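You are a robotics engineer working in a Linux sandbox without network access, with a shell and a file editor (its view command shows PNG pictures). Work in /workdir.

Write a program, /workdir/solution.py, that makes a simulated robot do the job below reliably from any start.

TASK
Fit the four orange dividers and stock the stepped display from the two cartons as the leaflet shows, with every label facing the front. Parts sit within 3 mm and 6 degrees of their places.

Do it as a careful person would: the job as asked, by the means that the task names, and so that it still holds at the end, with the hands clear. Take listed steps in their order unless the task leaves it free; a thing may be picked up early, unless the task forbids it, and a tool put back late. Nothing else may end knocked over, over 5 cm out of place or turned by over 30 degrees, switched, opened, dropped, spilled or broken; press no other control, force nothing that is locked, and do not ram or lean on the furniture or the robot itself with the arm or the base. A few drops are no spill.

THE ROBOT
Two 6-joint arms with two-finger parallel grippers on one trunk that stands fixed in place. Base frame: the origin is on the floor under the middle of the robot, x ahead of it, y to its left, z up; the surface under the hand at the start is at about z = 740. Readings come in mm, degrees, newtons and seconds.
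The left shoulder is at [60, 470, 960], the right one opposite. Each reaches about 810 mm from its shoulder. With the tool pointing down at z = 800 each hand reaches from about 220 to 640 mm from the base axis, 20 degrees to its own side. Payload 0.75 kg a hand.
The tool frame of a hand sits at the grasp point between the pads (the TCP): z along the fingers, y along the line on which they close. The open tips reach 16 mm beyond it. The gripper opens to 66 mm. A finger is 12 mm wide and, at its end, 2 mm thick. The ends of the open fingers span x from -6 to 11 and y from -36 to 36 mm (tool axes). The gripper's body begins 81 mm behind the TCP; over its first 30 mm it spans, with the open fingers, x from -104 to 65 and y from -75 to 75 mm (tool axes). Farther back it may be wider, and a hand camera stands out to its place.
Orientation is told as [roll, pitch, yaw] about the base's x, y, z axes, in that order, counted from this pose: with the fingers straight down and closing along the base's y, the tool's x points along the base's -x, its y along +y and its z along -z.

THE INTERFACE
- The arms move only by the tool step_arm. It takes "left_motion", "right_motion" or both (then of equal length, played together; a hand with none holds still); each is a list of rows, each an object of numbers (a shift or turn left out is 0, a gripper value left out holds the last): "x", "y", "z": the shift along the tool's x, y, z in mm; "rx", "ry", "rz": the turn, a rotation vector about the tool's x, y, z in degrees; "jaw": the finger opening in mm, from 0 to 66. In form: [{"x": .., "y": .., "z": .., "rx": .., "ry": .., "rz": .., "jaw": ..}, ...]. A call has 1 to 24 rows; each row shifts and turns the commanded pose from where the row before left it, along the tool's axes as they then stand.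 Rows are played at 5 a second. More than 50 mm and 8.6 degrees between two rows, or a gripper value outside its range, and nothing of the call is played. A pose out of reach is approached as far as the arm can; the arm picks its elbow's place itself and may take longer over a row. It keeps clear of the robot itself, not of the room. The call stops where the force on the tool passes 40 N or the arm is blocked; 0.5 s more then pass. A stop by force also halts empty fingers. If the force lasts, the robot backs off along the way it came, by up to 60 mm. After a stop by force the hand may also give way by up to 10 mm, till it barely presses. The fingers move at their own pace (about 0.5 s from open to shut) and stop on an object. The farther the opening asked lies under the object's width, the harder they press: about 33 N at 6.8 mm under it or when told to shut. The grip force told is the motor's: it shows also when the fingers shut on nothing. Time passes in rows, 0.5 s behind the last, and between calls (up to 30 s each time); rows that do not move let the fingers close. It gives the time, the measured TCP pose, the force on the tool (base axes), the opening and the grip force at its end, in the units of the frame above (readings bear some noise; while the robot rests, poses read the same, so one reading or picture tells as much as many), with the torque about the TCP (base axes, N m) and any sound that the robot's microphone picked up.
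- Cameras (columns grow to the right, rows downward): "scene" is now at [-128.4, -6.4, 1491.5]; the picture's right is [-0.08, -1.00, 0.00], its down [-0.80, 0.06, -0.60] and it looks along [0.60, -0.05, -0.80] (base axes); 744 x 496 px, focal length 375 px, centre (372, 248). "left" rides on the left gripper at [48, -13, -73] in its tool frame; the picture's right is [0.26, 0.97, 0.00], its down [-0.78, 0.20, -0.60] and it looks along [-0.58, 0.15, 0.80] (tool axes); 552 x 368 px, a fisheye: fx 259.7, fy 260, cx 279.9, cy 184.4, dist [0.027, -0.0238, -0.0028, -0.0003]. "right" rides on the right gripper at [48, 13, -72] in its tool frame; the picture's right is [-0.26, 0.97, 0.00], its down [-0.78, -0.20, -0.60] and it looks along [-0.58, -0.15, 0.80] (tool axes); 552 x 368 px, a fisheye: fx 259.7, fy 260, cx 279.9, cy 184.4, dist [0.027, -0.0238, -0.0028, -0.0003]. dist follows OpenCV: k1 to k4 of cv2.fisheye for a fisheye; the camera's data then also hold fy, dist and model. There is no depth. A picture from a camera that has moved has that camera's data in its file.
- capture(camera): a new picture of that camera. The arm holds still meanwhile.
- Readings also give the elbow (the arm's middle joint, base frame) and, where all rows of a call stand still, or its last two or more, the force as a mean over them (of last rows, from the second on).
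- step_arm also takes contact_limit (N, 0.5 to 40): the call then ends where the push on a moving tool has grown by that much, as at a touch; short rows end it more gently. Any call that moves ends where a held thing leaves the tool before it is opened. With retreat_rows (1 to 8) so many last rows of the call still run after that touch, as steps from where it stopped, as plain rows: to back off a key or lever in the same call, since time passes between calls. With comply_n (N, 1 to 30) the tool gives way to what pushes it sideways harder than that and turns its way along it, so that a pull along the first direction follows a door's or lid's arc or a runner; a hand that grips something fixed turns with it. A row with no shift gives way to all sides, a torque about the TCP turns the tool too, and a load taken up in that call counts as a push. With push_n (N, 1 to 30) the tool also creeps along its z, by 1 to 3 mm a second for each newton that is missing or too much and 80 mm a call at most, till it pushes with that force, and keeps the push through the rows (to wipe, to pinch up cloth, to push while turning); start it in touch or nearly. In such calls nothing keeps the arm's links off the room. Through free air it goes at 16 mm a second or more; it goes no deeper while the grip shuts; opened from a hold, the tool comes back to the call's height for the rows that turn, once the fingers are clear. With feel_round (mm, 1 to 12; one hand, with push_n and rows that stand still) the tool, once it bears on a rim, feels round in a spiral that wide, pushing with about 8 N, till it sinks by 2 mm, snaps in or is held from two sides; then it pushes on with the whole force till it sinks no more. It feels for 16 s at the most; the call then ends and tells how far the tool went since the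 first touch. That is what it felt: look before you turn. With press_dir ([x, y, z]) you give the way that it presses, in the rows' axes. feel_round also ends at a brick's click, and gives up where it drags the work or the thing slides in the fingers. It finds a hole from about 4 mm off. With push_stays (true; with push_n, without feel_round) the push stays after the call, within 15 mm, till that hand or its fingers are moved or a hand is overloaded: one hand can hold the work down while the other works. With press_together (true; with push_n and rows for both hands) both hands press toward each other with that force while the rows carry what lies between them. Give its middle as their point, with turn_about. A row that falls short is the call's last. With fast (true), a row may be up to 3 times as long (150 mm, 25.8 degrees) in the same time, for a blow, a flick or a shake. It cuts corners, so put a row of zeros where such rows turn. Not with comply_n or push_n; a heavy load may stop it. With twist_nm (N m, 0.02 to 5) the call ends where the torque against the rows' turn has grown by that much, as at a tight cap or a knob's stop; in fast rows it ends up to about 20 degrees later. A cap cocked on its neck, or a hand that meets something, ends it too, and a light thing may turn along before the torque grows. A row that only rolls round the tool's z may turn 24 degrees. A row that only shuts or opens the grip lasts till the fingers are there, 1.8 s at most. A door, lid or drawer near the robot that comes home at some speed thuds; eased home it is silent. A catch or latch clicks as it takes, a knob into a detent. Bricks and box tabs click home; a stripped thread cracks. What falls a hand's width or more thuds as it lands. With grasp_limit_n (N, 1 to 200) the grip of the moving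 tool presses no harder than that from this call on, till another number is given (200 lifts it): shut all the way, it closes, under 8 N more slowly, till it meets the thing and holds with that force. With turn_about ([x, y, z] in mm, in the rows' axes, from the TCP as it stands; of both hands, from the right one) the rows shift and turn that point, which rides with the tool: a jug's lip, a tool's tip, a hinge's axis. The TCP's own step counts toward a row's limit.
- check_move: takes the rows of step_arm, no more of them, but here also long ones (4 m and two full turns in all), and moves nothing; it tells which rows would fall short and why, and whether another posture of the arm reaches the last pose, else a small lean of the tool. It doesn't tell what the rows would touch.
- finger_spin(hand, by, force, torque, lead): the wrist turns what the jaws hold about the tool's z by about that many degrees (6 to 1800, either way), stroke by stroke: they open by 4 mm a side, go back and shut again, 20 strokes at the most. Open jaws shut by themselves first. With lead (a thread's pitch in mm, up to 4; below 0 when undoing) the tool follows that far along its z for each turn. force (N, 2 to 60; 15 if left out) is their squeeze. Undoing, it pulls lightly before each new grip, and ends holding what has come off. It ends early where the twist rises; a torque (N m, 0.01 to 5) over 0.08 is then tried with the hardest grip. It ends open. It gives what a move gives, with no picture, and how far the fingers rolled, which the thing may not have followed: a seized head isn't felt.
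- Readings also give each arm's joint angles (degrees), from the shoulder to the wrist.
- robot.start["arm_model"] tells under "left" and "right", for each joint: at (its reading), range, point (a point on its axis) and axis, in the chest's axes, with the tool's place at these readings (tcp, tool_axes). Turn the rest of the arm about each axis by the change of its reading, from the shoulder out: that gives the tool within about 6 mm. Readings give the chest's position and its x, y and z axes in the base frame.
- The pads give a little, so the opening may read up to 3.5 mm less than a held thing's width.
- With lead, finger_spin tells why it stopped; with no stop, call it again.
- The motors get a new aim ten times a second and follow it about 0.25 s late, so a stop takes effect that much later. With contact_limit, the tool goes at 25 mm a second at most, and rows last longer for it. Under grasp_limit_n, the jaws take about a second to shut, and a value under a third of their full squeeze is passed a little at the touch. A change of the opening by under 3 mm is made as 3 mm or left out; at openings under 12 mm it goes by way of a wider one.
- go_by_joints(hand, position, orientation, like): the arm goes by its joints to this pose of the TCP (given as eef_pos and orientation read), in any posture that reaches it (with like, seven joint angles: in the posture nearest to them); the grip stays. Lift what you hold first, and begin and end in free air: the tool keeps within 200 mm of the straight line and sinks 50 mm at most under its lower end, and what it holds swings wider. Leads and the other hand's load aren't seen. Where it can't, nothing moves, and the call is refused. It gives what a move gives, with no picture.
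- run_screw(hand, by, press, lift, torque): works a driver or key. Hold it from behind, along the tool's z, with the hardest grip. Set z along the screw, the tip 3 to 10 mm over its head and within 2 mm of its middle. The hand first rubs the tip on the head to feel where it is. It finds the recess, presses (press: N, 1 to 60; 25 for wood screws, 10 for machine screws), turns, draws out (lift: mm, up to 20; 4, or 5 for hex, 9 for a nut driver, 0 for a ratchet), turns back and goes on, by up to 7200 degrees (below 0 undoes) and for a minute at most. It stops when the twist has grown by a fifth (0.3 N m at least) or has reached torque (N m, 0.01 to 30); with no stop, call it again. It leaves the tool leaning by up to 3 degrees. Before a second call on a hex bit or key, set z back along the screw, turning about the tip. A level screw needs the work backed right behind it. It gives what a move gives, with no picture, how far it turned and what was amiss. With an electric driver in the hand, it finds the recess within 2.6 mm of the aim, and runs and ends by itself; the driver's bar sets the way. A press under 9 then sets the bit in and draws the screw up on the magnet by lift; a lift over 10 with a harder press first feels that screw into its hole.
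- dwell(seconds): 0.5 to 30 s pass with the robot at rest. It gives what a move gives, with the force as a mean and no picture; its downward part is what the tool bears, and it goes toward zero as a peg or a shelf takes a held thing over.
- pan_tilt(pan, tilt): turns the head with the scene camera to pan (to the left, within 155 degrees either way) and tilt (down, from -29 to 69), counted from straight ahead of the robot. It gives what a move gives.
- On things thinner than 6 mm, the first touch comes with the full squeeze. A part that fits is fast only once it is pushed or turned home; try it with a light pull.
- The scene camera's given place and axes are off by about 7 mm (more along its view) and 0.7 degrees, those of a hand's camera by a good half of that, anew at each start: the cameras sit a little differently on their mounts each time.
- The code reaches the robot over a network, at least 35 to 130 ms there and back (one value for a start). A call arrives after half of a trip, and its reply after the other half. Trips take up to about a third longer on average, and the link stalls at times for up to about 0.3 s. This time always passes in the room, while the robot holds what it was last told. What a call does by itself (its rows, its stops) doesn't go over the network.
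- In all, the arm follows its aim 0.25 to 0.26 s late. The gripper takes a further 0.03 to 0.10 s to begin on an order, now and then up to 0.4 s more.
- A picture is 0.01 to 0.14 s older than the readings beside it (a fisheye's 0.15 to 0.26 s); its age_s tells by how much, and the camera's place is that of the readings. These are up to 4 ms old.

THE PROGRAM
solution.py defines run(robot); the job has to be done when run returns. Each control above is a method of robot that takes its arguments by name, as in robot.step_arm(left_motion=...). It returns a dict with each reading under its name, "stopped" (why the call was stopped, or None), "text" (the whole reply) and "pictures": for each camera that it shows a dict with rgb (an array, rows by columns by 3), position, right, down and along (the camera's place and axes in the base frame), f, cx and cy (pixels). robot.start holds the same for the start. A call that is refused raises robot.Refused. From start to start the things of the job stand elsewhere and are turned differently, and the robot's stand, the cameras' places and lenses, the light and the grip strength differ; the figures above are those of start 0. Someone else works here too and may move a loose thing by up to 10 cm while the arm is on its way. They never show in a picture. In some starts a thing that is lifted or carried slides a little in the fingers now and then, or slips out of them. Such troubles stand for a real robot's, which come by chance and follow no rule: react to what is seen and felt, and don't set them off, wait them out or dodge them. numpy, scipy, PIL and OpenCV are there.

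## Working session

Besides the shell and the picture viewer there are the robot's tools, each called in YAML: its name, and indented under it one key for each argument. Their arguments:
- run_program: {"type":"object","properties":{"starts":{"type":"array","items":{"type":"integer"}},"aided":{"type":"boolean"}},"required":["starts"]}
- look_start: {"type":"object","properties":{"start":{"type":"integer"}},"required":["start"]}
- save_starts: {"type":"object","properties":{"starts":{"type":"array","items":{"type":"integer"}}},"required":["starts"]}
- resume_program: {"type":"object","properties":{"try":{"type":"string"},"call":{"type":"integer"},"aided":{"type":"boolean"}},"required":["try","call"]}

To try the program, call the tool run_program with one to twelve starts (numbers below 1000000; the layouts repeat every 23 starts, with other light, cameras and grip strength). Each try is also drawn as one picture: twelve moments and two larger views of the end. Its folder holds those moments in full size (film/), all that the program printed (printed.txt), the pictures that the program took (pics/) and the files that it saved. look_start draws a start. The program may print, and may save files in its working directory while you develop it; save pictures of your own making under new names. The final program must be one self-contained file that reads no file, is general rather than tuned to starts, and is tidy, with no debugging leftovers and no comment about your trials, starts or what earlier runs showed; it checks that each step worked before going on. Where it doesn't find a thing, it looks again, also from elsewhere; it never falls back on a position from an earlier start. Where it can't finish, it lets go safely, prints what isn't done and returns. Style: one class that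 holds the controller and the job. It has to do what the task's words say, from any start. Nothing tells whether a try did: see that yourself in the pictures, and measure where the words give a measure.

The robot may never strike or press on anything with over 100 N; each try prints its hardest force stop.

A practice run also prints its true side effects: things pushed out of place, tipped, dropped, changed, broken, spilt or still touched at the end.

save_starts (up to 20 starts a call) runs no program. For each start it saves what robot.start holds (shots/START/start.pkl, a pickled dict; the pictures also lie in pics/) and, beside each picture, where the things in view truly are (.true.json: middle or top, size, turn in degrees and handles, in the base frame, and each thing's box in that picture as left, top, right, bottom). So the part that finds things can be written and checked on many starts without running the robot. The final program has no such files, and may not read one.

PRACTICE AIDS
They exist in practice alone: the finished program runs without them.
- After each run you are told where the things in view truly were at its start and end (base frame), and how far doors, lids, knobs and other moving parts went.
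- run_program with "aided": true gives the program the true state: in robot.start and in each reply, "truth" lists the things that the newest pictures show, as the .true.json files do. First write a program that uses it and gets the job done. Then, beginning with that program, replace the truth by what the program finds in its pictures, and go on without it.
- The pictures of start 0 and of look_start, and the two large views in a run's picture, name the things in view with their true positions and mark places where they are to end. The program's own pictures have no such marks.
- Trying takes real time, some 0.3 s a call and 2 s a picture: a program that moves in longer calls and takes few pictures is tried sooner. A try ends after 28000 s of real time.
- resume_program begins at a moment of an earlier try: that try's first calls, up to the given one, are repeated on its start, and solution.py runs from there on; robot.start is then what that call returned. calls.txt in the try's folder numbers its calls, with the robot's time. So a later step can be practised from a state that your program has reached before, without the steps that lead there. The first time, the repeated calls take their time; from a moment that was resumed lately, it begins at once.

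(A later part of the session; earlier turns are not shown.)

resume_program:
  try: "028_start248"
  call: 630

```text
start 248: the program ran to its end; ended at 1745 s after 115 calls; force stops 0; side effects: none; picture: runs/029_start248/film.png
truly, at the start (base frame, mm): shelf divider middle [430.0, 124.0, 772.0], turned -111.0 degrees; shelf divider middle [412.0, 78.0, 772.0], turned -111.0 degrees; shelf divider middle [394.0, 31.0, 772.0], turned -111.0 degrees; shelf divider middle [376.0, -16.0, 772.0], turned -111.0 degrees; baby talc bottle middle [613.0, 539.0, 828.0], turned -28.0 degrees; baby talc bottle middle [656.0, 454.0, 828.0], turned -113.0 degrees; body spray can middle [643.0, -304.0, 808.0], turned -31.0 degrees; body spray can middle [641.0, -394.0, 808.0], turned -136.0 degrees; blue gel bottle middle [556.0, -392.0, 812.0], turned -21.0 degrees; mint toothpaste box middle [553.0, 458.0, 761.0], turned -59.0 degrees; mint toothpaste box middle [486.0, 424.0, 761.0], turned -68.0 degrees; cotton swab tub middle [558.0, -302.0, 787.0], turned -156.0 degrees; cotton swab tub middle [471.0, -390.0, 787.0], turned -51.0 degrees; school glue bottle middle [473.0, -300.0, 798.0], turned -146.0 degrees; divider rest middle [403.0, 54.0, 752.0], turned -111.0 degrees; shallow carton middle [557.0, -347.0, 757.0], turned -91.0 degrees
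truly, at the end (base frame, mm): shelf divider middle [562.0, 83.0, 776.0], turned -90.0 degrees; shelf divider middle [650.0, 81.0, 810.0], turned -90.0 degrees; shelf divider middle [561.0, -77.0, 776.0], turned -90.0 degrees; shelf divider middle [649.0, -77.0, 810.0], turned -90.0 degrees; baby talc bottle middle [649.0, 217.0, 870.0], turned -89.0 degrees; baby talc bottle middle [649.0, 129.0, 870.0], turned -90.0 degrees; body spray can middle [649.0, 39.0, 850.0], turned -90.0 degrees; body spray can middle [650.0, -35.0, 850.0], turned -90.0 degrees; blue gel bottle middle [649.0, -122.0, 854.0], turned -91.0 degrees; mint toothpaste box middle [562.0, 175.0, 802.0], turned -90.0 degrees; mint toothpaste box middle [561.0, 174.0, 769.0], turned -90.0 degrees; cotton swab tub middle [561.0, -36.0, 795.0], turned -91.0 degrees; cotton swab tub middle [562.0, 41.0, 795.0], turned -90.0 degrees; school glue bottle middle [561.0, -121.0, 806.0], turned -90.0 degrees; shallow carton middle [563.0, 462.0, 757.0], turned -63.0 degrees
tub left pitch 37 az 28 [-28.55  -3.83  34.8 ] to [300. 225. 740.] False 12.0 t 905
   #652 look tub True m 0.72 l 0.00  
     reach [-0.5  0.1 -0.1]
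   #656 held jaw 53.6 first moved [-0.   0.1  0.   0.   0.  -0. ] lean 13.1 
   #660 held jaw 53.6 m 0.49 l 0.29 moved [ 0.3 -1.  -0.2 -0.  -0.4  0.4] lean 0.5 
     hop [-0.6  0.1 -0. ] [ 0.   0.2 -0. ]
   #664 held jaw 53.6 m 0.50 l 0.23 moved [-0.1 -0.   0.1  0.   0.3  0.2] lean 0.2 
     hop [-0.4 -0.2  0.5] [-0.   0.2 -0. ]
#666 leg tub left pitch 35 az 40 [ 2.41 -0.   34.97] to [279. 207. 782.] True 0.7 t 940
   #671 look tub True m 0.66 l 0.00  
     reach [ 0.1 -0.3 -0.7]
   #675 held jaw 54.0 first moved [ 0.  -0.   0.1  0.  -0.  -0. ] lean 1.0 
   #679 held jaw 53.6 m 0.49 l 0.00 moved [ 0.  -0.1 -0.1 -0.1 -0.2  0.1] lean 90.3 
     hop [-0.3 -0.2 -0. ] [-0.   0.3  0. ]
   #683 held jaw 53.6 m 0.21 l 0.47 moved [-0.3  0.   2.5 -0.1 -3.1 -0.1] lean 86.7 
     hop [1.  1.1 3. ] [-0.   0.3  0. ]
     hop [0.4 0.2 0.2] [-0.  0. -0.]
   #686 held jaw 53.6 m 0.23 l 0.47 moved [ 0.1  0.  -0.3  0.1  0.3  0.2] lean 90.3 
     hop [0.3 0.  0.4] [-0.  0. -0.]
   #692 look tub True m 0.63 l 0.50  
   #696 look tub True m 0.67 l 0.82  
#696 leg tub left pitch 24 az -10 [-2.8   0.49 85.39] to [564.  41. 751.] True 1.4 t 1010
   #699 look tub True m 0.65 l 0.80  
     reach [-0.4  0.3 -0.7]
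   #703 held jaw 53.6 first moved [-0.1 -0.1 -0.  -0.1 -0.   0. ] lean 0.2 
   #708 held jaw 53.6 m 0.61 l 0.63 moved [ 0.  -0.5  0.3 -0.1  0.   0.1] lean 0.8 
     hop [ 1.4 -0.2  1.8] [ 0.  -0.2 -0.1]
     hop [-0.4 -1.3  1.8] [-0.1  0.1 -0.1]
     hop [-0.5  1.1 -1.3] [0.3 0.1 0. ]
     hop [-0.7 -0.4  0.5] [-0.   0.1  0.1]
   #715 held jaw 53.6 m 0.63 l 0.59 moved [-0.1 -0.2  0.2  0.   0.3 -0. ] lean 0.4 
     hop [-0.2 -0.4  1.2] [-0.  -0.   0.1]
   #719 look tub True m 0.55 l 0.80  OFF [ 0.6  0.7 -0.4 -0.3]
   #722 look glue True m 0.46 l 0.74  
#722 leg glue right pitch 24 az 0 [-4.47  0.   96.05] to [ 564. -120.  751.] True 0.1 t 1070
   #725 look glue True m 0.42 l 0.88  
     reach [0.2 1.  0.9]
   #729 held jaw 16.7 first moved [-0.1  0.2 -0.  -0.3 -0.   0.2] lean 0.4 
   #733 held jaw 16.7 m 0.63 l 0.86 moved [ 0.3  1.  -0.1 -0.   0.1 -0.1] lean 0.8 
     hop [-0.5 -0.2 -0.3] [ 0.  -0.1  0. ]
   #737 held jaw 16.7 m 0.68 l 0.86 moved [ 0.1  0.3 -0.5  0.1  0.1  0. ] lean 0.2 
     hop [-0.  -0.2 -0.4] [ 0.1 -0.   0.1]
   #741 look glue True m 0.51 l 0.87  OFF [ 0.2  0.   0.1 -0.4]
open []
calls 745 time 1110
 legs 4
```

```bash
cd /workdir/w; mkdir -p bak29; cp p[1-8]_*.py bak29/; cat p1_geom.py p2_models.py p2_tail.py; cut -c1-200 p2_sheet.py | head -8
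```

```text
import base64
from contextlib import suppress
from functools import partial

import cv2
import numpy as np
from scipy.optimize import linear_sum_assignment
from scipy.sparse.csgraph import dijkstra
from scipy.spatial import ConvexHull
from scipy.spatial.transform import Rotation


class Record:
    """A bundle of named values."""

    def __init__(self, **values):
        vars(self).update(values)


# ------------------------------------------------------------------ poses (mm, degrees)

X, Y, Z = np.eye(3)


def pose(place=(0, 0, 0), turn=(0, 0, 0)):
    """4x4 pose from a place and a rotation vector or matrix."""
    turn = np.asarray(turn, float)
    out = np.eye(4)
    out[:3, :3] = turn if turn.ndim == 2 else cv2.Rodrigues(np.radians(turn))[0]
    out[:3, 3] = place
    return out


def inverse(frame):
    return pose(-frame[:3, 3] @ frame[:3, :3], frame[:3, :3].T)


def carry(frame, points):
    return points @ frame[:3, :3].T + frame[:3, 3]


def shifted(frame, shift):
    return pose(frame[:3, 3] + shift, frame[:3, :3])


def nudged(frame, step, pivot=None):
    """The frame shifted by step[:3] and turned by step[3:] about the pivot, in world axes."""
    pivot = frame[:3, 3] if pivot is None else pivot
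    return pose(pivot + step[:3], step[3:]) @ shifted(frame, -pivot)


def difference(start, goal):
    """The step for which nudged(start, step) is the goal."""
    turn = Rotation.from_matrix(goal[:3, :3] @ start[:3, :3].T).as_rotvec(degrees=True)
    return np.concatenate([goal[:3, 3] - start[:3, 3], turn])


def between(start, goal, share):
    return nudged(start, difference(start, goal) * share)


def heading(frame):
    return np.degrees(np.arctan2(frame[1, 0], frame[0, 0]))


def lean(frame):
    return np.degrees(np.arccos(np.clip(frame[2, 2], -1, 1)))


def wrapped(angle, period=360):
    return (angle + period / 2) % period - period / 2


def norm(vectors):
    return np.linalg.norm(vectors, axis=-1)


def unit(vectors):
    return vectors / (norm(vectors)[..., None] + 1e-12)


# ------------------------------------------------------------------ shapes made of convex solids

BATCH = 10000


def block(xs, ys, zs):
    return np.array([(x, y, z) for x in xs for y in ys for z in zs], float)


def ring(angles, deep, wide, squareness=2.0):
    """Points of an oval; angle 0 is its front, on the -x side."""
    c, s = np.cos(np.radians(angles)), np.sin(np.radians(angles))
    radius = (np.abs(c / deep) ** squareness + np.abs(s / wide) ** squareness) ** (-1 / squareness)
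    return np.stack([-c * radius, -s * radius], -1)


def drum(*levels):
    """Corners of a round solid; each level is its height and the arguments of ring."""
    angles = np.arange(5, 360, 10)
    return np.vstack([np.c_[ring(angles, *size), np.full(len(angles), z)] for z, *size in levels])


def shape(parts, spacing=3.0, shaded=False):
    """Face planes and edge samples of convex solids, each given as (corners, colour).

    The outline of a shaded shape may look lighter or darker than what is behind it.
    """
    planes, samples = [], []
    for index, (corners, _) in enumerate(parts):
        hull = ConvexHull(corners)
        faces = hull.equations
        planes.append(faces[np.unique(faces.round(3) + 0.0, axis=0, return_index=True)[1]])
        for face, (triangle, neighbours) in enumerate(zip(hull.simplices, hull.neighbors)):
            for opposite, other in enumerate(neighbours):
                a, b = corners[np.delete(triangle, opposite)]
                count = round(norm(b - a) / spacing + 0.3)
                if other > face and count and faces[face, :3] @ faces[other, :3] < 0.9995:
                    rest = np.r_[(b - a) / count, faces[face, :3], faces[other, :3], index]
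                    points = a + np.outer((np.arange(count) + 0.5) / count, b - a)
                    samples.append(np.c_[points, np.tile(rest, (count, 1))])
    samples = np.vstack(samples)
    corners = np.vstack([part[0] for part in parts])
    low, high = corners.min(0), corners.max(0)
    return Record(parts=parts, planes=np.vstack(planes).astype(np.float32),
                  firsts=np.cumsum([0] + [len(p) for p in planes[:-1]]),
                  colours=np.array([part[1] for part in parts], float),
                  edge=samples[:, :3], along=samples[:, 3:6], sides=samples[:, 6:12].reshape(-1, 2, 3),
                  owner=samples[:, 12].astype(int), corners=corners, low=low, high=high,
                  middle=(low + high) / 2, radius=norm(corners - (low + high) / 2).max(), shaded=shaded,
                  labels=[], trim=0, name=None, upright=None)


def foot(form, frame):
    """Where a shape would stand if it were let go at this pose: under its origin, at the height of its lowest corner."""
    return np.r_[frame[:2, 3], carry(frame, form.corners)[:, 2].min() - form.low[2]]


def cast(origin, rays, things):
    """For each ray the distance to the first hit, the thing, its solid and its colour."""
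    if len(rays) > BATCH:
        parts = [cast(origin, rays[first:first + BATCH], things) for first in range(0, len(rays), BATCH)]
        return tuple(np.concatenate(part) for part in zip(*parts))
    depth = np.full(len(rays), np.inf)
    which, solid = np.full((2, len(rays)), -1)
    colour = np.tile(WALL, (len(rays), 1))
    for index, thing in enumerate(things):
        form = thing.shape
        start, ways = carry(inverse(thing.pose), origin), rays @ thing.pose[:3, :3]
        ends = (np.array([form.low, form.high])[:, None] - start) / np.where(ways == 0, 1e-9, ways)
        near = np.flatnonzero(np.maximum(ends.min(0).max(1), 0) < ends.max(0).min(1) + 1)
        if not len(near):
            continue
        slope = ways[near].astype(np.float32) @ form.planes[:, :3].T
        slope[slope == 0] = 1e-9
        reach = -(form.planes @ np.r_[start, 1]).astype(np.float32) / slope
        enter = np.maximum.reduceat(np.where(slope < 0, reach, -np.inf), form.firsts, axis=1)
        leave = np.minimum.reduceat(np.where(slope > 0, reach, np.inf), form.firsts, axis=1)
        enter[(enter > leave) | (enter <= 0)] = np.inf
        first, distance = enter.argmin(1), enter.min(1)
        closer = distance < depth[near]
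        hit = near[closer]
        depth[hit], which[hit], solid[hit] = distance[closer], index, first[closer]
        colour[hit] = form.colours[first[closer]]
    return depth, which, solid, colour


def gaps(points, things, far=40.0):
    """How far each point is from the nearest of the things, up to far; negative inside."""
    gap = np.full(len(points), far)
    low, high = points.min(0) - far, points.max(0) + far
    for thing in things:
        form = thing.shape
        middle = carry(thing.pose, form.middle)
        if norm(middle - np.clip(middle, low, high)) > form.radius:
            continue
        local = (points - thing.pose[:3, 3]) @ thing.pose[:3, :3]
        outside = np.maximum(np.maximum(form.low - local, local - form.high), 0)
        near = np.flatnonzero(np.einsum('nk,nk->n', outside, outside) < far ** 2)
        if len(near):
            height = local[near].astype(np.float32) @ form.planes[:, :3].T + form.planes[:, 3]
            gap[near] = np.minimum(gap[near], np.maximum.reduceat(height, form.firsts, axis=1).min(1))
    return gap


# ------------------------------------------------------------------ what the things look like

TABLE = 740.0
LENS_RADIUS, GAMMA = 272, 2.4
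WHITE, WALL, WOOD, BLACK = (1, 1, 1), (0.82, 0.82, 0.78), (0.75, 0.62, 0.47), (0.17, 0.17, 0.17)
TEAL, YELLOW, SLATE = (0.22, 0.47, 0.52), (0.98, 0.92, 0.5), (0.42, 0.46, 0.5)
ORANGE, CARD, PALE = (0.85, 0.3, 0.15), (0.62, 0.46, 0.3), (0.93, 0.91, 0.9)
SAGE, BLUE, MINT, PLUM = (0.5, 0.63, 0.38), (0.4, 0.7, 0.95), (0.85, 0.92, 0.6), (0.45, 0.3, 0.48)

# Display frame: the middle of its front bottom edge, x into its depth, y to the left.
FRONT, BACK = (48.8, 11), (136.8, 45)
SLOTS, SLOT_DEPTH = (31.6, -126.9), 13.3
BACK_LIP = (97.4, 58.4)
REST_PITCH = 50


def display_shape():
    inner = (-213.6, 213.6)
    parts = [(block(xs, inner, (0, top)), WHITE) for xs, top in (
        ((0, 9.4), 24.5), ((9.4, 88), FRONT[1]), ((88, BACK_LIP[0]), BACK_LIP[1]),
        ((BACK_LIP[0], 175.8), BACK[1]), ((175.8, 185.4), 118.6))]
    for ys in ((213.6, 223.2), (-223.2, -213.6)):
        parts += [(block((0, 88), ys, (0, 38.7)), WHITE), (block((88, 185.4), ys, (0, 72.8)), WHITE)]
    for x, low, high, inset in ((0, -0.8, 24.5, 2.6), (88, 45.2, 58.4, 0.9), (175.8, 77.9, 118.6, 0)):
        parts.append((block((x - 0.05, x), inner, (low, high)), TEAL))
        for y in (123.9, -47, -171.1) if inset else ():
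            parts.append((block((x - 0.1, x - 0.05), (y - 19.2, y + 19.2), (low + inset, high - inset)), YELLOW))
    for y in SLOTS:
        for (x, floor), top in ((FRONT, 24.1), (BACK, 58.3)):
            parts.append((block((x - 38.75, x + 38.75), (y - 6.5, y + 6.5), (floor, top)), SLATE))
            parts.append((block((x - 35.9, x + 35.9), (y - 3.9, y + 3.9), (top, top + 0.03)), BLACK))
    return shape(parts, 4)


def finger_shape(side):
    tip = np.array([(6.1, 0, 17.2), (-3.9, 0, 17.3), (5.6, 2, 18.2), (-6, 2, 17), (13, 7, -35), (16.2, 24.2, -33.6),
                    (-29.4, 7.1, -54), (-30, 26, -53), (1.6, 7.1, -53.2)])
    root = np.array([(x, y, z) for y in (8.1, 26.3) for x, z in (
        (12, -33), (20.6, -39.5), (24.5, -44.5), (25, -49.8), (16, -60), (12.5, -79.4), (-30, -80), (-33.8, -56.6))])
    return shape([(tip * [1, side, 1], BLACK), (root * [1, side, 1], BLACK)], 2)


def rest_shape():
    return shape([(block((-40, 40), (-95, 95), (0, 4)), CARD)]
                 + [(block((-38, 38), (y - 6, y + 6), (4, 24)), CARD) for y in REST_PITCH * np.arange(-1.5, 2)], 4)


def carton_shape():
    xs, ys = (-135, 135), (-100, 100)
    return shape([(block(xs, ys, (0, 4)), CARD)]
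                 + [(block(wall, ys, (0, 35)), CARD) for wall in ((-135, -131), (131, 135))]
                 + [(block(xs, wall, (0, 35)), CARD) for wall in ((-100, -96), (96, 100))], 5, True)


DISPLAY, REST, CARTON = display_shape(), rest_shape(), carton_shape()
DIVIDER = shape([(block((-34, 34), (-2, 2), (0, 48)), ORANGE)], 2, True)
COLLAR = shape([(block((-44, 44), (-11, 11), (0, 26)), CARD)], 100)
# The table, the leaflet's shelf, the leaflet, and the shelf's shadow.
FURNITURE = shape([(block((-320, 450), (-690, 690), (-30, 0)), WOOD), (block((245, 420), (-305, 305), (130, 155)), WHITE),
                   (block((270, 420), (-230, 230), (155, 500)), WHITE), (block((190, 450), (-340, 340), (-1, 0.1)), CARD)], 100)
# The room that the robot keeps for its own base.
BASE = Record(shape=shape([(block((-300, 188), (-700, 700), (700, 836)), BLACK)], 200), pose=pose())
TALC = shape([(drum((3, 20, 34, 3.1), (6, 23.9, 35, 3.1), (124.2, 23.9, 35, 3.1), (140.2, 16.2, 23.4, 2.7)), PALE),
              (drum((140.2, 20, 20), (146.3, 20, 20)), SAGE), (drum((146.3, 22.1, 22.1), (166.6, 22.1, 22.1)), SAGE)], 2.5, True)
CAN = shape([(drum((2, 23.7, 23.7), (76, 23.7, 23.7)), BLACK), (drum((76, 24.4, 24.4), (127.7, 24.4, 24.4)), BLACK)], 2.5, True)
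GEL = shape([(drum((3, 25, 25), (91.9, 25.8, 25.8), (115.5, 11.9, 11.9)), BLUE),
             (drum((115.5, 12, 12), (119.3, 12, 12)), PALE), (drum((119.3, 14.9, 14.9), (136.1, 14.9, 14.9)), PALE)], 2.5, True)
TUB = shape([(drum((3, 25.6, 25.6), (6, 27.7, 27.7), (54.5, 27.7, 27.7), (68.2, 22.1, 22.1)), PALE),
             (drum((68.2, 23, 23), (73.9, 23, 23)), PALE), (drum((73.9, 25.5, 25.5), (85.5, 25.5, 25.5)), PALE)], 2.5, True)
GLUE = shape([(drum((2.5, 13.8, 18), (7, 16.1, 21.4), (63.4, 16.1, 21.4), (75.2, 8.9, 8.9)), PALE),
              (drum((75.2, 9.7, 9.7), (91.1, 9.7, 9.7)), PALE),
              (drum((91.1, 7.9, 7.9), (96.5, 6.5, 6.5), (108.9, 2.3, 2.3)), PALE)], 2.5, True)
BOX = shape([(block(xs, (-72.8, 72.8), zs), colour) for xs, zs, colour in (
    ((-19.9, 19.9), (0, 4.3), PLUM), ((-19.9, 19.9), (4.3, 34), MINT), ((-19.9, -15.4), (34, 34.03), PLUM))], 2.5, True)
FINGERS = {side: finger_shape(side) for side in (1, -1)}
MOUNTS = {'left': pose((48, -13, -71.7), (-31.2, -24.02, 72.44)),
          'right': pose((48, 13, -71.7), (-25.76, -33.46, 100.77))}


def wrapper(size, angles, heights):
    """The points of a label that is wrapped round an oval, about one to the millimetre."""
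    count = round(np.radians(angles[1] - angles[0]) * (size[0] + size[1]) / 2)
    line = ring(np.linspace(*angles, count), *size)
    return np.array([np.c_[line, np.full(count, z)] for z in range(heights[1], heights[0], -1)])


def panel(corner, down, rows):
    """The points of a flat label as wide as the toothpaste box."""
    return corner - Y * np.arange(142)[:, None] + down * np.arange(rows)[:, None, None]


LABEL_POINTS = ((TALC, wrapper((23.9, 35, 3.1), (-58, 58), (6, 120))), (CAN, wrapper((24.4, 24.4), (-75, 55), (7, 83)) * [0.975, 0.975, 1]),
                (GEL, wrapper((25.9, 25.9), (-95, 95), (6, 76))), (TUB, wrapper((27.7, 27.7), (-85, 150), (8, 56))),
                (GLUE, wrapper((16.2, 21.6), (-80, 80), (6, 52))),
                (BOX, panel((18.5, 70.5, 34), -X, 38)), (BOX, panel((-19.9, 70.5, 32.5), -Z, 30)))


def attach_labels():
    sheet = cv2.imdecode(np.frombuffer(base64.b64decode(LABEL_SHEET), np.uint8), cv2.IMREAD_GRAYSCALE)
    for form, points in LABEL_POINTS:
        rows, columns = points.shape[:2]
        normals = unit(np.cross(np.gradient(points, axis=0), np.gradient(points, axis=1)))
        form.labels.append(Record(points=points, normals=normals, ink=sheet[:rows, :columns] / 255))
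        if form is CAN:
            form.labels.append(Record(points=points * [-1, -1, 1], normals=normals * [-1, -1, 1], ink=form.labels[0].ink))
        sheet = sheet[rows:]


attach_labels()
# The labels one below the other, a pixel to each of their points, as a WebP picture.
LABEL_SHEET = """
UklGRpYMAABXRUJQVlA4IIoMAAAwVgCdASqQAKYBPsFYpkynpSQiqhQLSPAYCWludGBoeRom2aSErujj6V0TnesA409rkNmqjfUQi3G4j5o5XlBUpwPQZE/+
djLTTp91i38w8yYPDFOnH9TqgIWk//tUAiOrPlcnxk5gIWgkkC3GbGGopBxnvBJeVShk+4sfDFSJ39prBbcFIoI6uC/TmFFq8UGg0r0W6AdHdE2ftT/74opO
IYFO9WPx2Fq5U1OvbvOntyGa7qjfoT2580QtC2wywDxDdJpUkFhRGOdxAbxyQc64FW5RJINtxRFmkyWrKFhS2U5GCRcxmaAc0Re5ZLsowr7Im5DxKAuhQYzy
1EODC3cxrEkRrVmmA05Aj8ekQqelepMZaqRHLnZCYtnub991FH6TekhqSn6XYguof3ZjGR2YJ1r3zgu6ms9q5EC1feuw5fVY9+VhKGct7DpG+IOiXMknjRfp
TERFrtmdDdLnDQI75OTOb+tpNEu5cEsDQHUBUe+5c28wpyIO+9Ten3XZOnjdCknH46tQ7yFPufxT5jqhhdrCv1FIt9QAuS16fOj0Zon58860bQ8mhopsid3z
+kt2Yc2HV8mE2Tin6Eh45mhJavMtWtc/bOSdtr/aVdgX2SDEXfADkguvk3xvyG0PMR7UTv7Xv7p7lItKiQLi3cHl+bYFRgbElgZeN8kZ7I9qjLnMajHsEi1J
```

```bash
cd /workdir/w; cat p3_see.py p5_arm.py p6_plan.py
```

```text
# ------------------------------------------------------------------ pictures


def make_view(picture, frame=None):
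    """A picture with its lens and the pose of its camera."""
    if frame is None:
        axes = np.array([picture['right'], picture['down'], picture['along']]).T
        frame = pose(picture['position'], Rotation.from_matrix(axes).as_matrix())
    image = np.asarray(picture['rgb'], np.float32)
    view = Record(image=image, light=(image / 255) ** GAMMA, pose=frame, guess=frame, dist=picture.get('dist'), blockers=[],
                  focal=np.array([picture['f'], picture.get('fy', picture['f'])]),
                  centre=np.array([picture['cx'], picture['cy']]), free=np.zeros(image.shape[:2], np.uint8))
    view.free[3:-3, 3:-3] = 1
    view.grey = np.log(cv2.GaussianBlur(image.mean(2), (0, 0), 0.6) + 15)
    if view.dist is not None:
        rows, columns = np.indices(view.free.shape)
        view.free[np.hypot(columns - view.centre[0], rows - view.centre[1]) > LENS_RADIUS] = 0
    return view


def bend(view, angle):
    return 1 + sum(k * angle ** (2 * n + 2) for n, k in enumerate(view.dist))


def project(view, points):
    local = (points - view.pose[:3, 3]) @ view.pose[:3, :3]
    if view.dist is None:
        return local[..., :2] / np.maximum(local[..., 2:], 1) * view.focal + view.centre
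    off = norm(local[..., :2]) + 1e-9
    angle = np.minimum(np.arctan2(off, local[..., 2]), 1.45)
    return local[..., :2] * (angle * bend(view, angle) / off)[..., None] * view.focal + view.centre


def rays_of(view, pixels):
    flat = (pixels - view.centre) / view.focal
    if view.dist is not None:
        angle = off = norm(flat) + 1e-9
        for _ in range(5):
            angle = np.minimum(off / bend(view, angle), 1.45)
        flat = flat * (np.tan(angle) / off)[..., None]
    return unit(np.concatenate([flat, np.ones_like(flat[..., :1])], -1)) @ view.pose[:3, :3].T


def lookup(image, pixels, method=cv2.INTER_LINEAR):
    """The image's values at any array of pixels; zero outside of it."""
    flat = np.asarray(pixels, np.float32).reshape(-1, 2)
    padded = np.resize(flat, (len(flat) // 1024 + 1, 1024, 2))
    values = cv2.remap(image, padded, None, method).reshape(-1, *image.shape[2:])
    return values[:len(flat)].reshape(*pixels.shape[:-1], *image.shape[2:])


def is_free(view, pixels):
    return lookup(view.free, pixels, cv2.INTER_NEAREST) > 0


def pixel_rates(view, points, pivot):
    """How the points' pixels move with each of the six numbers of a nudge: (points, 2, 6)."""
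    base = project(view, points)
    shift = np.stack([project(view, points + 0.05 * axis) - base for axis in (X, Y, Z)], -1) / 0.05
    return np.concatenate([shift, np.radians(np.cross((points - pivot)[:, None], shift))], -1)


def outline(view, thing, others):
    """The samples of the thing's edges that should show as a change of colour or, at a crease, of shade."""
    form, eye = thing.shape, view.pose[:3, 3]
    facing = np.einsum('nsk,nk->ns', form.sides, carry(inverse(thing.pose), eye) - form.edge) > 0
    crease = facing.all(1) & (form.sides.prod(1).sum(1) < 0.3) & form.shaded
    index = np.flatnonzero((facing[:, 0] != facing[:, 1]) | crease)
    index = index[is_free(view, project(view, carry(thing.pose, form.edge[index])))]
    if not len(index):
        return Record(index=index)

    def moved(by):
        return project(view, carry(thing.pose, form.edge[index] + by))

    pixels = moved(0)
    along = (moved(0.1 * form.along[index]) - pixels) * 10
    normals = unit(along[:, ::-1] * [-1, 1])
    normals *= np.sign(((moved(0.1 * form.sides[index].sum(1)) - pixels) * normals).sum(1))[:, None]
    probes = pixels + np.array([-2, -0.3, 0.3, 2])[:, None, None] * normals
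    _, which, solid, colour = cast(eye, rays_of(view, probes.reshape(-1, 2)), [thing] + others)
    which, solid, colour = which.reshape(4, -1), solid.reshape(4, -1), colour.reshape(4, -1, 3)
    distinct = (norm(colour[2] - colour[1]) > 0.15) | (form.shaded & (which[2] != 0)) | (crease[index] & (solid[2] == solid[1]))
    keep = ((which[1] == 0) & (solid[1] == form.owner[index]) & distinct
            & (norm(colour[0] - colour[1]) < 0.15) & (norm(colour[3] - colour[2]) < 0.15))
    return Record(index=index[keep], normals=normals[keep], inside=colour[1, keep], outside=colour[2, keep],
                  length=np.minimum(norm(along[keep]), 6), shaded=form.shaded)


def find_edges(view, pixels, marks, reach):
    """Looks along the marks' normals for their change of colour: offsets in pixels, and which were found."""
    steps = np.arange(-reach - 1.5, reach + 1.6, 0.5)
    sideways = np.array([-1.2, 0, 1.2])[:, None, None, None] * (marks.normals[:, ::-1] * [-1, 1])[:, None]
    probes = pixels[:, None] + steps[:, None] * marks.normals[:, None] + sideways
    profile = lookup(view.light, probes, cv2.INTER_CUBIC).mean(0)
    rise = (profile[:, 4:] + 2 * profile[:, 3:-1] - 2 * profile[:, 1:-3] - profile[:, :-4]) / 4
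    change = marks.outside ** GAMMA - marks.inside ** GAMMA
    expected = norm(change) / norm(marks.outside ** GAMMA + marks.inside ** GAMMA)
    slope = np.einsum('nsc,nc->ns', rise, unit(change))
    if marks.shaded:
        trust = np.minimum(expected, 0.6)[:, None]
        slope, expected = trust * slope + (1 - trust) * norm(rise), expected / 2
    steps, light = steps[3:-3], norm(profile[:, 3:-3]) + 0.01
    peaks = (slope[:, 1:-1] >= slope[:, :-2]) & (slope[:, 1:-1] >= slope[:, 2:])
    best = (peaks * slope[:, 1:-1] / light ** 0.6 * np.exp(-0.5 * (steps / reach) ** 2)).argmax(1)
    rows = np.arange(len(best))
    before, peak, after = (slope[rows, best + k] for k in range(3))
    offsets = steps[best] + np.clip(0.25 * (before - after) / (before - 2 * peak + after - 1e-12), -0.5, 0.5)
    return offsets, peaks[rows, best] & (peak / light[rows, best] > np.maximum(0.045, 0.13 * expected))


def spread(*spans):
    """Every combination of the given values, one in each row."""
    return np.stack(np.meshgrid(*spans, indexing='ij'), -1).reshape(-1, len(spans))


def edge_scores(view, thing, others, options, blur):
    """How well the thing's outline meets the picture's edges at each of many poses near its own."""
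    marks = outline(view, thing, others)
    if not len(marks.index):
        return np.zeros(len(options))
    few = slice(None, None, len(marks.index) // 250 + 1)
    pixels = project(view, thing.shape.edge[marks.index[few]] @ options[:, :3, :3].transpose(0, 2, 1) + options[:, None, :3, 3])
    image = np.log(cv2.GaussianBlur(view.image, (0, 0), blur) + 12)
    step, other = (lookup(image, pixels + blur * way) - lookup(image, pixels - blur * way)
                   for way in (marks.normals[few], marks.normals[few, ::-1] * [-1, 1]))
    change = np.log((marks.outside + 0.06) / (marks.inside + 0.06))[few]
    agreement = np.tanh(4 * np.einsum('mnc,nc->mn', step, change) / (norm(change) ** 2 + 0.3))
    if marks.shaded:
        trust = np.minimum(norm(change) / 2, 0.6)
        agreement = trust * agreement + (1 - trust) * (np.tanh(4 * norm(step)) - np.tanh(4 * norm(other)))
    return agreement * is_free(view, pixels) @ marks.length[few] / marks.length[few].sum()


def depth_map(view, things):
    """The distance to the nearest of the things at or beside every fourth pixel."""
    height, width = view.free.shape
    pixels = spread(np.arange(0, height + 3, 4), np.arange(0, width + 3, 4))[:, ::-1]
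    depth = cast(view.pose[:3, 3], rays_of(view, pixels), things)[0].reshape((height + 6) // 4, -1)
    return cv2.erode(np.minimum(depth, 1e4).astype(np.float32), np.ones((3, 3)))


def label_in_view(view, frame, label, depth):
    """The label's points, their pixels and how well each is seen."""
    points = carry(frame, label.points)
    pixels, sight = project(view, points), view.pose[:3, 3] - points
    facing = (label.normals @ frame[:3, :3].T * unit(sight)).sum(-1)
    clear = is_free(view, pixels) & (lookup(depth, pixels / 4, cv2.INTER_NEAREST) > norm(sight) - 3)
    return points, pixels, (np.clip((facing - 0.2) / 0.25, 0, 1) * clear).astype(np.float32)


def band(layers, weight, blur):
    """The layers without their grain and without their shading."""
    stack = np.dstack([layers * weight[..., None], weight + 1e-4]).astype(np.float32)
    fine, broad = (cv2.GaussianBlur(stack, (0, 0), sigma) for sigma in (blur, 3.5 + blur))
    return fine[..., :-1] / fine[..., -1:] - broad[..., :-1] / broad[..., -1:]


# ------------------------------------------------------------------ the arms

SIDES = {'left': 1, 'right': -1}
LINKS = ((0, 0, 0), (0, 0, 0), (60, 0, 300), (0, 0, 200), (0, 0, 100), (0, 0, 70), (0, 0, 129.8))
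AXES = np.array([Z, Y, Y, Z, Y, Z, Z])
UPPER_ARM, FOREARM, HAND = np.hypot(60, 300), 300.0, 199.8
CRANK = np.degrees(np.arctan2(60, 300))
# Weight (N) and its centre for the link behind each joint.
WEIGHTS = np.array([0, 9.8, 7.4, 0, 1.2, 5.9])
CENTRES = np.array([(0, 0, 0, 1), (20, 0, 200, 1), (0, 0, 130, 1), (0, 0, 0, 1), (0, 0, 50, 1), (-15, 0, 30, 1)])
COMMAND_RANGE = ((-170, -90, 14, -170, 7, -172), (170, 69.9, 160, 170, 124, 172))


def shoulder(hand):
    return np.array([60.0, 470 * SIDES[hand], 960])


def chain(hand, joints):
    """The frames behind the six joints, and last that of the tool."""
    frames = [pose(shoulder(hand))]
    for link, axis, angle in zip(LINKS, AXES, [*joints, 0]):
        frames.append(frames[-1] @ pose(link, axis * angle))
    return np.array(frames[1:])


def loads(frames, carried=0.0):
    """The torque (N m) that the weight of the arm and of what it carries puts on each joint."""
    centres = np.einsum('jab,jb->ja', frames[:6, :3], CENTRES)
    levers = (np.triu(WEIGHTS * np.ones((6, 1)))[..., None] * (centres - frames[:6, None, :3, 3])).sum(1)
    levers += carried * (frames[6, :3, 3] - frames[:6, :3, 3])
    axes = np.einsum('jab,jb->ja', frames[:6, :3, :3], AXES[:6])
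    return (levers[:, 0] * axes[:, 1] - levers[:, 1] * axes[:, 0]) / 1000


def wrist_of(tool):
    return tool[..., :3, 3] - HAND * tool[..., :3, 2]


def joints_for(hand, tool):
    """Joint angles for one tool pose or many; the arm is straight where it can't reach."""
    x, y, z = np.moveaxis(wrist_of(tool) - shoulder(hand), -1, 0)
    waist = np.arctan2(y, x)
    elbow = np.arccos(np.clip((x * x + y * y + z * z - UPPER_ARM ** 2 - FOREARM ** 2) / (2 * UPPER_ARM * FOREARM), -1, 1))
    upper = np.arctan2(np.hypot(x, y), z) - np.arctan2(FOREARM * np.sin(elbow), UPPER_ARM + FOREARM * np.cos(elbow))
    out = np.stack([np.cos(waist), np.sin(waist), 0 * waist], -1)
    along = out * np.sin(upper + elbow)[..., None] + Z * np.cos(upper + elbow)[..., None]
    across = np.cross(Z, out)
    m = np.stack([np.cross(across, along), across, along], -2) @ tool[..., :3, :3]
    angles = [waist, upper, elbow, np.arctan2(m[..., 1, 2], m[..., 0, 2]),
              np.arccos(np.clip(m[..., 2, 2], -1, 1)), np.arctan2(m[..., 2, 1], -m[..., 2, 0])]
    return np.degrees(np.stack(angles, -1)) + [0, -CRANK, CRANK, 0, 0, 0]


def tool_pose(place, azimuth, pitch, roll=0.0):
    """Fingers down, leant forward by pitch and sideways by roll, then turned to the azimuth."""
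    return pose(place, Z * azimuth) @ pose(turn=X * roll) @ pose(turn=Y * (180 - pitch))


def pulled_in(hand, tool):
    """The tool pose moved level toward the shoulder as far as the arm's reach asks."""
    arm = wrist_of(tool) - shoulder(hand)
    room = np.sqrt(max(590 ** 2 - arm[2] ** 2, 1)) - max(0, -0.2 * arm[2])
    return shifted(tool, -unit(arm * [1, 1, 0]) * max(0, norm(arm[:2]) - room))


def raised(hand, tool, height):
    """The tool pose higher up, and nearer to the shoulder where the arm would else have to stretch."""
    arm = wrist_of(tool) - shoulder(hand)
    room = np.sqrt(max(max(norm(arm), 590) ** 2 - (arm[2] + height) ** 2, 1))
    return shifted(tool, Z * height - unit(arm * [1, 1, 0]) * max(0, norm(arm[:2]) - room))


def strain(joints):
    """A cost that grows toward the joints' limits, the straight elbow and the straight wrist."""
    room = np.minimum(joints - [-120, -50, 21, -135, 13, -160], [120, 69.3, 150, 135, 120, 160] - joints)
    return np.where(room.min(-1) > 0, np.exp(-np.abs(room) / [5, 4, 8, 25, 10, 15]).sum(-1), np.inf)


# The joints stick: at rest each lies within a band about its aim, set off and widened by its load.
def sag(torques):
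    return np.array([0, -0.8, -0.5, 0, -0.2, 0]) + torques * [0, 0.18, 0.18, 0.6, 1.0, 0]


def drag(torques):
    return np.array([0.13, 0.2, 0.4, 0.25, 0.15, 0.25]) + np.abs(torques) * [0, 0.095, 0, 0.3, 0.4, 0]


def skin(xs, ys, zs, spacing=13):
    """Points on the faces of a block."""
    points = block(*(np.linspace(low, high, int((high - low) / spacing) + 2) for low, high in (xs, ys, zs)))
    return points[(np.isin(points[:, 0], xs)) | np.isin(points[:, 1], ys) | np.isin(points[:, 2], zs)]


HAND_SKIN = np.vstack([skin((-20, 23), (-75, 75), (-103, -80), 10), skin((23, 65), (-24, 24), (-92, -68), 10),
                       skin((-104, -30), (-25, 25), (-138, -100)), skin((-38, 38), (-38, 38), (-220, -103), 20)])
ARM_SKIN = skin((-35, 35), (-35, 35), (60, 300), 35)
FINGER_SKIN = FINGERS[1].edge[::3]


def arm_points(frames, jaw):
    finger = FINGER_SKIN + Y * jaw / 2
    return np.vstack([carry(frames[-1], np.vstack([finger, finger * [1, -1, 1], HAND_SKIN])), carry(frames[2], ARM_SKIN)])


def cheapest_way(costs):
    """The nodes from the first to the second along the cheapest edges; None if there is no way."""
    total, before = dijkstra(np.where(np.isfinite(costs), costs, 0), indices=0, return_predecessors=True)
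    way = [1]
    while np.isfinite(total[1]) and way[-1]:
        way.append(before[way[-1]])
    return way[::-1] if np.isfinite(total[1]) else None


# ------------------------------------------------------------------ how things are held and where they go

OPEN, SHUT, FINGERTIP, LIFT, STAND_OFF = 66, 1.2, 17, 42, 50
PITCHES = (0, 12, 24, 35, 45, 53, 60, 66, 72)


def grasps_at(spot, width, cost=0.0, azimuths=range(-180, 180, 10), pitches=PITCHES, roll=0, slope=90, short=0):
    """Poses of the tool in a thing's frame, aimed at the spot and short of it by so much.

    The hand comes along its fingers, or at the slope if that is steeper.
    """
    return [Record(tool=tool_pose(spot, azimuth, pitch, roll) @ pose(-short * Z), contact=short * Z, width=width,
                   cost=cost + abs(pitch - 25) / 50, away=pose(turn=Y * max(pitch - slope, 0))[:3, :3] @ -Z)
            for azimuth in azimuths for pitch in pitches]


def backed(tool, grasp, distance=STAND_OFF):
    return tool @ pose(grasp.away * distance)


def leaning(slot, roll):
    """The pose of a divider that stands in the mouth of a slot and leans toward the nearer arm."""
    return slot @ pose(Z * (SLOT_DEPTH - 5), -X * roll * np.sign(slot[1, 3]))


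def kind(form, name, weight, squeeze, grasps, period=360):
    form.name, form.weight, form.squeeze, form.grasps, form.period = name, weight, squeeze, grasps, period
    form.tools = np.array([[grasp.tool, backed(grasp.tool, grasp), shifted(grasp.tool, Z * LIFT / 2)] for grasp in grasps])


kind(TALC, 'talc', 1.5, 20, grasps_at((0, 0, 157), 44, short=6) + grasps_at((0, 0, 161), 44, 0.5, pitches=PITCHES[6:], short=6))
kind(CAN, 'can', 1.2, 18, grasps_at((0, 0, 116), 49, 0.1) + grasps_at((0, 0, 88), 49, -0.1, pitches=PITCHES[3:]))
kind(GEL, 'gel', 1.5, 18, grasps_at((0, 0, 128), 30, 0.2, short=6) + grasps_at((0, 0, 78), 52, 0, pitches=PITCHES[3:]))
kind(TUB, 'tub', 0.6, 12, grasps_at((0, 0, 79), 51, short=7))
kind(GLUE, 'glue', 0.8, 15, grasps_at((0, 0, 86), 19, short=11))
kind(BOX, 'toothpaste', 1.0, 10, [grasp for side in (1, -1) for grasp in (
    grasps_at((0, 0, 28), 40, 0.0, (90 * side,), PITCHES[:4])
    + grasps_at((-4.4, 0, 36), 42, 0.3, (90 * side,), (0, 12), -14 * side)
    + grasps_at((-4.4, 0, 36), 42, 1.5, (90 * side,), (24,), -14 * side))])
kind(DIVIDER, 'divider', 0.15, 30, [grasp for x, z, cost, azimuths, pitches in (
    (0, 32, 0, (0,), PITCHES[:7]), (-7, 32, 0.3, (0,), (45, 53, 60)), (-14, 32, 0.6, (0,), (53, 60)),
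    (-21, 32, 1, (0,), (53, 60)), (-27, 32, 2, (0,), (56, 62)), (-27, 32, 9, (0,), (45, 50)),
    (-27, 32, 4, (-1.5, 1.5), (56, 62)), (-27, 40, 4, (0,), (56, 62)))
    for grasp in grasps_at((x, 0, z), 4, cost, azimuths, pitches, slope=30, short=14)], 180)


def fallen(form, *holds):
    """A bottle that lies on its back, cap toward +x; each hold is a height on the bottle, its width, a cost and rolls."""
    own = pose((-form.high[2] / 2, 0, form.high[0]), Y * 90)
    out = shape([(carry(own, corners), colour) for corners, colour in form.parts], 2.5, True)
    out.upright, out.own = form, own
    kind(out, form.name, form.weight, form.squeeze + 5, [
        grasp for z, width, cost, rolls in holds for roll in rolls
        for grasp in grasps_at(carry(own, Z * z), width, cost + abs(roll) / 20, (0, 180), range(-45, 56, 10), roll, short=9)])
    return out


ROLLS = (0, 28, -28)
FALLEN = {TALC: fallen(TALC, (156, 44, 0, ROLLS)),
          CAN: fallen(CAN, (74, 49, 0, ROLLS), (105, 49, 2, ROLLS), (35, 49, 3, ROLLS)),
          GEL: fallen(GEL, (70, 52, 0, ROLLS), (128, 30, 5, (0,))),
          TUB: fallen(TUB, (40, 55, 0, ROLLS), (18, 55, 2, ROLLS)),
          GLUE: fallen(GLUE, (46, 43, 0, (0,)), (84, 19, 3, (0,)))}
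ROUND = (CAN, GEL, TUB)
GOODS = (*FALLEN, *FALLEN.values(), BOX, DIVIDER)
STOCK = [CARTON] * 2 + [TALC] * 2 + [GEL] + [CAN] * 2 + [BOX] * 2 + [TUB] * 2 + [GLUE, REST] + [DIVIDER] * 4
# The leaflet's steps in their order: what goes where, in the display's frame.
STEPS = (
    [(DIVIDER, BACK[0], y, BACK[1]) for y in SLOTS],
    [(DIVIDER, FRONT[0], y, FRONT[1]) for y in SLOTS],
    [(form, 136.1, y, BACK[1]) for form, y in ((TALC, 167.6), (TALC, 79.3), (CAN, -10.1), (CAN, -85.2), (GEL, -171.7))],
    [(BOX, 48.5, 123.3, FRONT[1])],
    [(BOX, 48.5, 123.3, FRONT[1] + 33.3)],
    [(form, 48.5, y, FRONT[1]) for form, y in ((TUB, -10), (TUB, -85.1), (GLUE, -171.1))])
```

```bash
cd /workdir/w; grep -n '.\{121,\}' p[1-8]_*.py | cut -c1-190; tail -3 p2_sheet.py; cat sub.py; python3 -m pyflakes ../solution.py 2>&1 | head -3; grep -n "Canvas\|canvas\." *.py | grep -v '^p4_survey' | cut -c1-80
```

```text
p1_geom.py:135:    """Where a shape would stand if it were let go at this pose: under its origin, at the height of its lowest corner."""
p2_models.py:61:FURNITURE = shape([(block((-320, 450), (-690, 690), (-30, 0)), WOOD), (block((245, 420), (-305, 305), (130, 155)), WHITE),
p2_models.py:62:                   (block((270, 420), (-230, 230), (155, 500)), WHITE), (block((190, 450), (-340, 340), (-1, 0.1)), CARD)], 100)
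p2_models.py:66:              (drum((140.2, 20, 20), (146.3, 20, 20)), SAGE), (drum((146.3, 22.1, 22.1), (166.6, 22.1, 22.1)), SAGE)], 2.5, True)
p2_models.py:67:CAN = shape([(drum((2, 23.7, 23.7), (76, 23.7, 23.7)), BLACK), (drum((76, 24.4, 24.4), (127.7, 24.4, 24.4)), BLACK)], 2.5, True)
p2_models.py:69:             (drum((115.5, 12, 12), (119.3, 12, 12)), PALE), (drum((119.3, 14.9, 14.9), (136.1, 14.9, 14.9)), PALE)], 2.5, True)
p2_models.py:71:             (drum((68.2, 23, 23), (73.9, 23, 23)), PALE), (drum((73.9, 25.5, 25.5), (85.5, 25.5, 25.5)), PALE)], 2.5, True)
p2_models.py:94:LABEL_POINTS = ((TALC, wrapper((23.9, 35, 3.1), (-58, 58), (6, 120))), (CAN, wrapper((24.4, 24.4), (-75, 55), (7, 83)) * [0.975, 0.975, 1]),
p2_tail.py:10:            form.labels.append(Record(points=points * [-1, -1, 1], normals=normals * [-1, -1, 1], ink=form.labels[0].ink))
p3_see.py:10:    view = Record(image=image, light=(image / 255) ** GAMMA, pose=frame, guess=frame, dist=picture.get('dist'), blockers=[],
p3_see.py:83:    distinct = (norm(colour[2] - colour[1]) > 0.15) | (form.shaded & (which[2] != 0)) | (crease[index] & (solid[2] == solid[1]))
p3_see.py:123:    pixels = project(view, thing.shape.edge[marks.index[few]] @ options[:, :3, :3].transpose(0, 2, 1) + options[:, None, :3, 3])
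p4_fit.py:19:    return rates.T @ (rates * weights[:, None]), rates.T @ (weights * offsets), agreement @ marks.length, marks.length.sum()
p4_fit.py:47:        slope = np.dstack([lookup(view.grey, pixels + step) - lookup(view.grey, pixels - step) for step in np.eye(2) / 2])
p4_fit.py:216:    trials = [settled(thing.pose, (0.5, 0.4, 0.7, 1, 0.5, 1) if thin else (1.5, 0.5, 1.5, 1.5, 2.5, 1.2), (5, 4, 3, 2, 2))]
p4_fit.py:219:        trials += [settled(nudged(thing.pose, np.r_[0, 0, 0, share * squaring], grip), (1.5, 2, 2, 4, 2.5, 2), (7, 5, 4, 3, 2, 2))
p4_fit.py:230:        for index in peaks(np.array(scores), (options[:, :3] @ [[30, -30], [0, 0], [0, 0], [1, 1]]).reshape(-1, 6), 8, 4):
p5_arm.py:45:    elbow = np.arccos(np.clip((x * x + y * y + z * z - UPPER_ARM ** 2 - FOREARM ** 2) / (2 * UPPER_ARM * FOREARM), -1, 1))
p5_arm.py:104:    return np.vstack([carry(frames[-1], np.vstack([finger, finger * [1, -1, 1], HAND_SKIN])), carry(frames[2], ARM_SKIN)])
p6_plan.py:30:    form.tools = np.array([[grasp.tool, backed(grasp.tool, grasp), shifted(grasp.tool, Z * LIFT / 2)] for grasp in grasps])
p6_plan.py:33:kind(TALC, 'talc', 1.5, 20, grasps_at((0, 0, 157), 44, short=6) + grasps_at((0, 0, 161), 44, 0.5, pitches=PITCHES[6:], short=6))
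p6_plan.py:50:    """A bottle that lies on its back, cap toward +x; each hold is a height on the bottle, its width, a cost and rolls."""
p6_plan.py:56:        for grasp in grasps_at(carry(own, Z * z), width, cost + abs(roll) / 20, (0, 180), range(-45, 56, 10), roll, short=9)])
p7_robot.py:93:        return [Record(shape=form, pose=tool @ pose(Y * side * self.arms[hand].jaw / 2)) for side, form in FINGERS.items()]
p7_robot.py:230:        gap_at = partial(self.clearance, hand, jaw=max(jaw or 0, arm.jaw), obstacles=self.obstacles(arm.held), load=arm.held)
p8_job.py:12:        return self.obstacles(thing) + [Record(shape=COLLAR, pose=pose((*thing.pose[:2, 3], self.display.pose[2, 3]), Z * heading(thing.pose)))]
p8_job.py:30:        found = max((locate(view, Record(shape=thing.shape, pose=stance), self.surroundings(thing), span, rise, any_heading)
p8_job.py:48:        spots = np.array([(*side * form.high[:2], form.high[2] * share) for side in sides for share in (0.2, 0.35, 0.5)])
p8_job.py:61:                cost = self.strain(hand, tool) / 4 + distance / 300 + max(0, pitch - 12) / 25 + 0.2 * self.arms[hand].parked
p8_job.py:138:        return max(jaws, key=lambda jaw: min((jaw - grasp.width) / 2, self.room(hand, thing, tool, grasp, jaw) + jaw / 100))
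p8_job.py:161:            totals = first.min(1) + np.r_[np.inf, np.full(len(goals), 0 if direct else np.inf), second[split:].min(1) + 1.5]
p8_job.py:171:                return Record(thing=thing, hand=hand, grasp=grasp, target=frames[best], last=best < split, cost=totals[best])
p8_job.py:216:        """The tool pose that sets the held thing upright on the target, or leaning where the hand has no room for that."""
p8_job.py:260:        """Lifts the held thing as far as there is room, carries it to so high over a pose of the tool, and looks at it."""
p8_job.py:347:        """Draws a divider that has swung nose down over the lip of the back tier, which turns it back in the fingers."""
p8_job.py:353:            tools = np.array([pose(carry(frame, pivot), (lip @ grasp.tool)[:3, :3]) @ pose(-grasp.contact) for frame in frames])
p8_job.py:379:        """Whether a thing is within so many millimetres and twice as many degrees of a place; a slot guides its divider."""
p8_job.py:382:            return norm(off[:2]) < 3.5 and abs(off[2]) < 2.5 and abs(thing.pose[2, 0]) < 0.06 and abs(thing.pose[1, 0]) < 0.1
p8_job.py:383:        return thing.shape is place.shape and norm(off[:2]) < tolerance and abs(off[2]) < 3 and abs(off[5]) < 2 * tolerance
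p8_job.py:405:        near.sort(key=lambda other: other.pose[0, 3] / 2 + norm(other.pose[:2, 3] - thing.pose[:2, 3]) - other.shape.high[2])
p8_job.py:429:            caught = thing.shape is DIVIDER and abs(thing.pose[2, 0]) > 0.06 and norm(difference(thing.pose, goal)[:3]) < 15
p8_job.py:430:            leg = caught and misses < 3 and self.plan(thing, self.settled(thing)) or self.plan(thing, nudged(goal, correction))
p8_job.py:450:        steps = [[Record(shape=form, pose=pose(spot), thing=None, troubles=0) for form, *spot in step] for step in STEPS]
0GlK5kAhBGVxSyk6zlCz+g0SaidVoDiVHXcOjwL2I7Z6uwvC1VfO8f5UNRzDVCSpJToG09xrc3MzCc1yE89xtjg6fJoHtASEPyJKRPoPD9K/MAgFot/BsTBM
GZuVCWuCpp6nRiqzSBA0+uYZcefxghiVekE+HHobKw49T8aaZPwhAlgaorQxjHNQ5Fyn0k8fkmo04TKQezHFU5co/Aut5w1vPcjhGWZdm6XI5+XqaF9n/H5C
wJis3lB4evovxOiTMVjf5LI82HyRD4z0A1UejvgjBG2gsbZuLCaZ+6Y8tikxLlff3llCRRAQJg9OXdD4sV1Vs9hojKl0hR+qY/loFDKMAAA="""
def sub(f,a,b):
    s=open(f).read(); assert s.count(a)==1,(f,a,s.count(a)); open(f,'w').write(s.replace(a,b))
def cut(f,a,b,new):
    s=open(f).read(); i=s.index(a); j=s.index(b,i) if b else len(s); open(f,'w').write(s[:i]+new+s[j:])
python3.13: No module named pyflakes
ed.py:112:        fit([steady(canvas.view) for canvas in canvases], [trial], [tr
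ed.py:116:        fit([steady(canvas.view) for canvas in canvases], [trial], [tr
ed.py:124:    canvases, found = [Canvas(view, scenery) for view in views], list(
ed.py:127:            canvas.add(thing)
ed.py:133:                canvas.remove(old)
ed.py:142:                canvas.add(best)
mem.py:12:tracemalloc.start(); t0=time.time(); c=Canvas(views[0],s.obstacles());
t.py:12:tracemalloc.start(); t0=time.time(); c=Canvas(views[0],s.obstacles()); p
```

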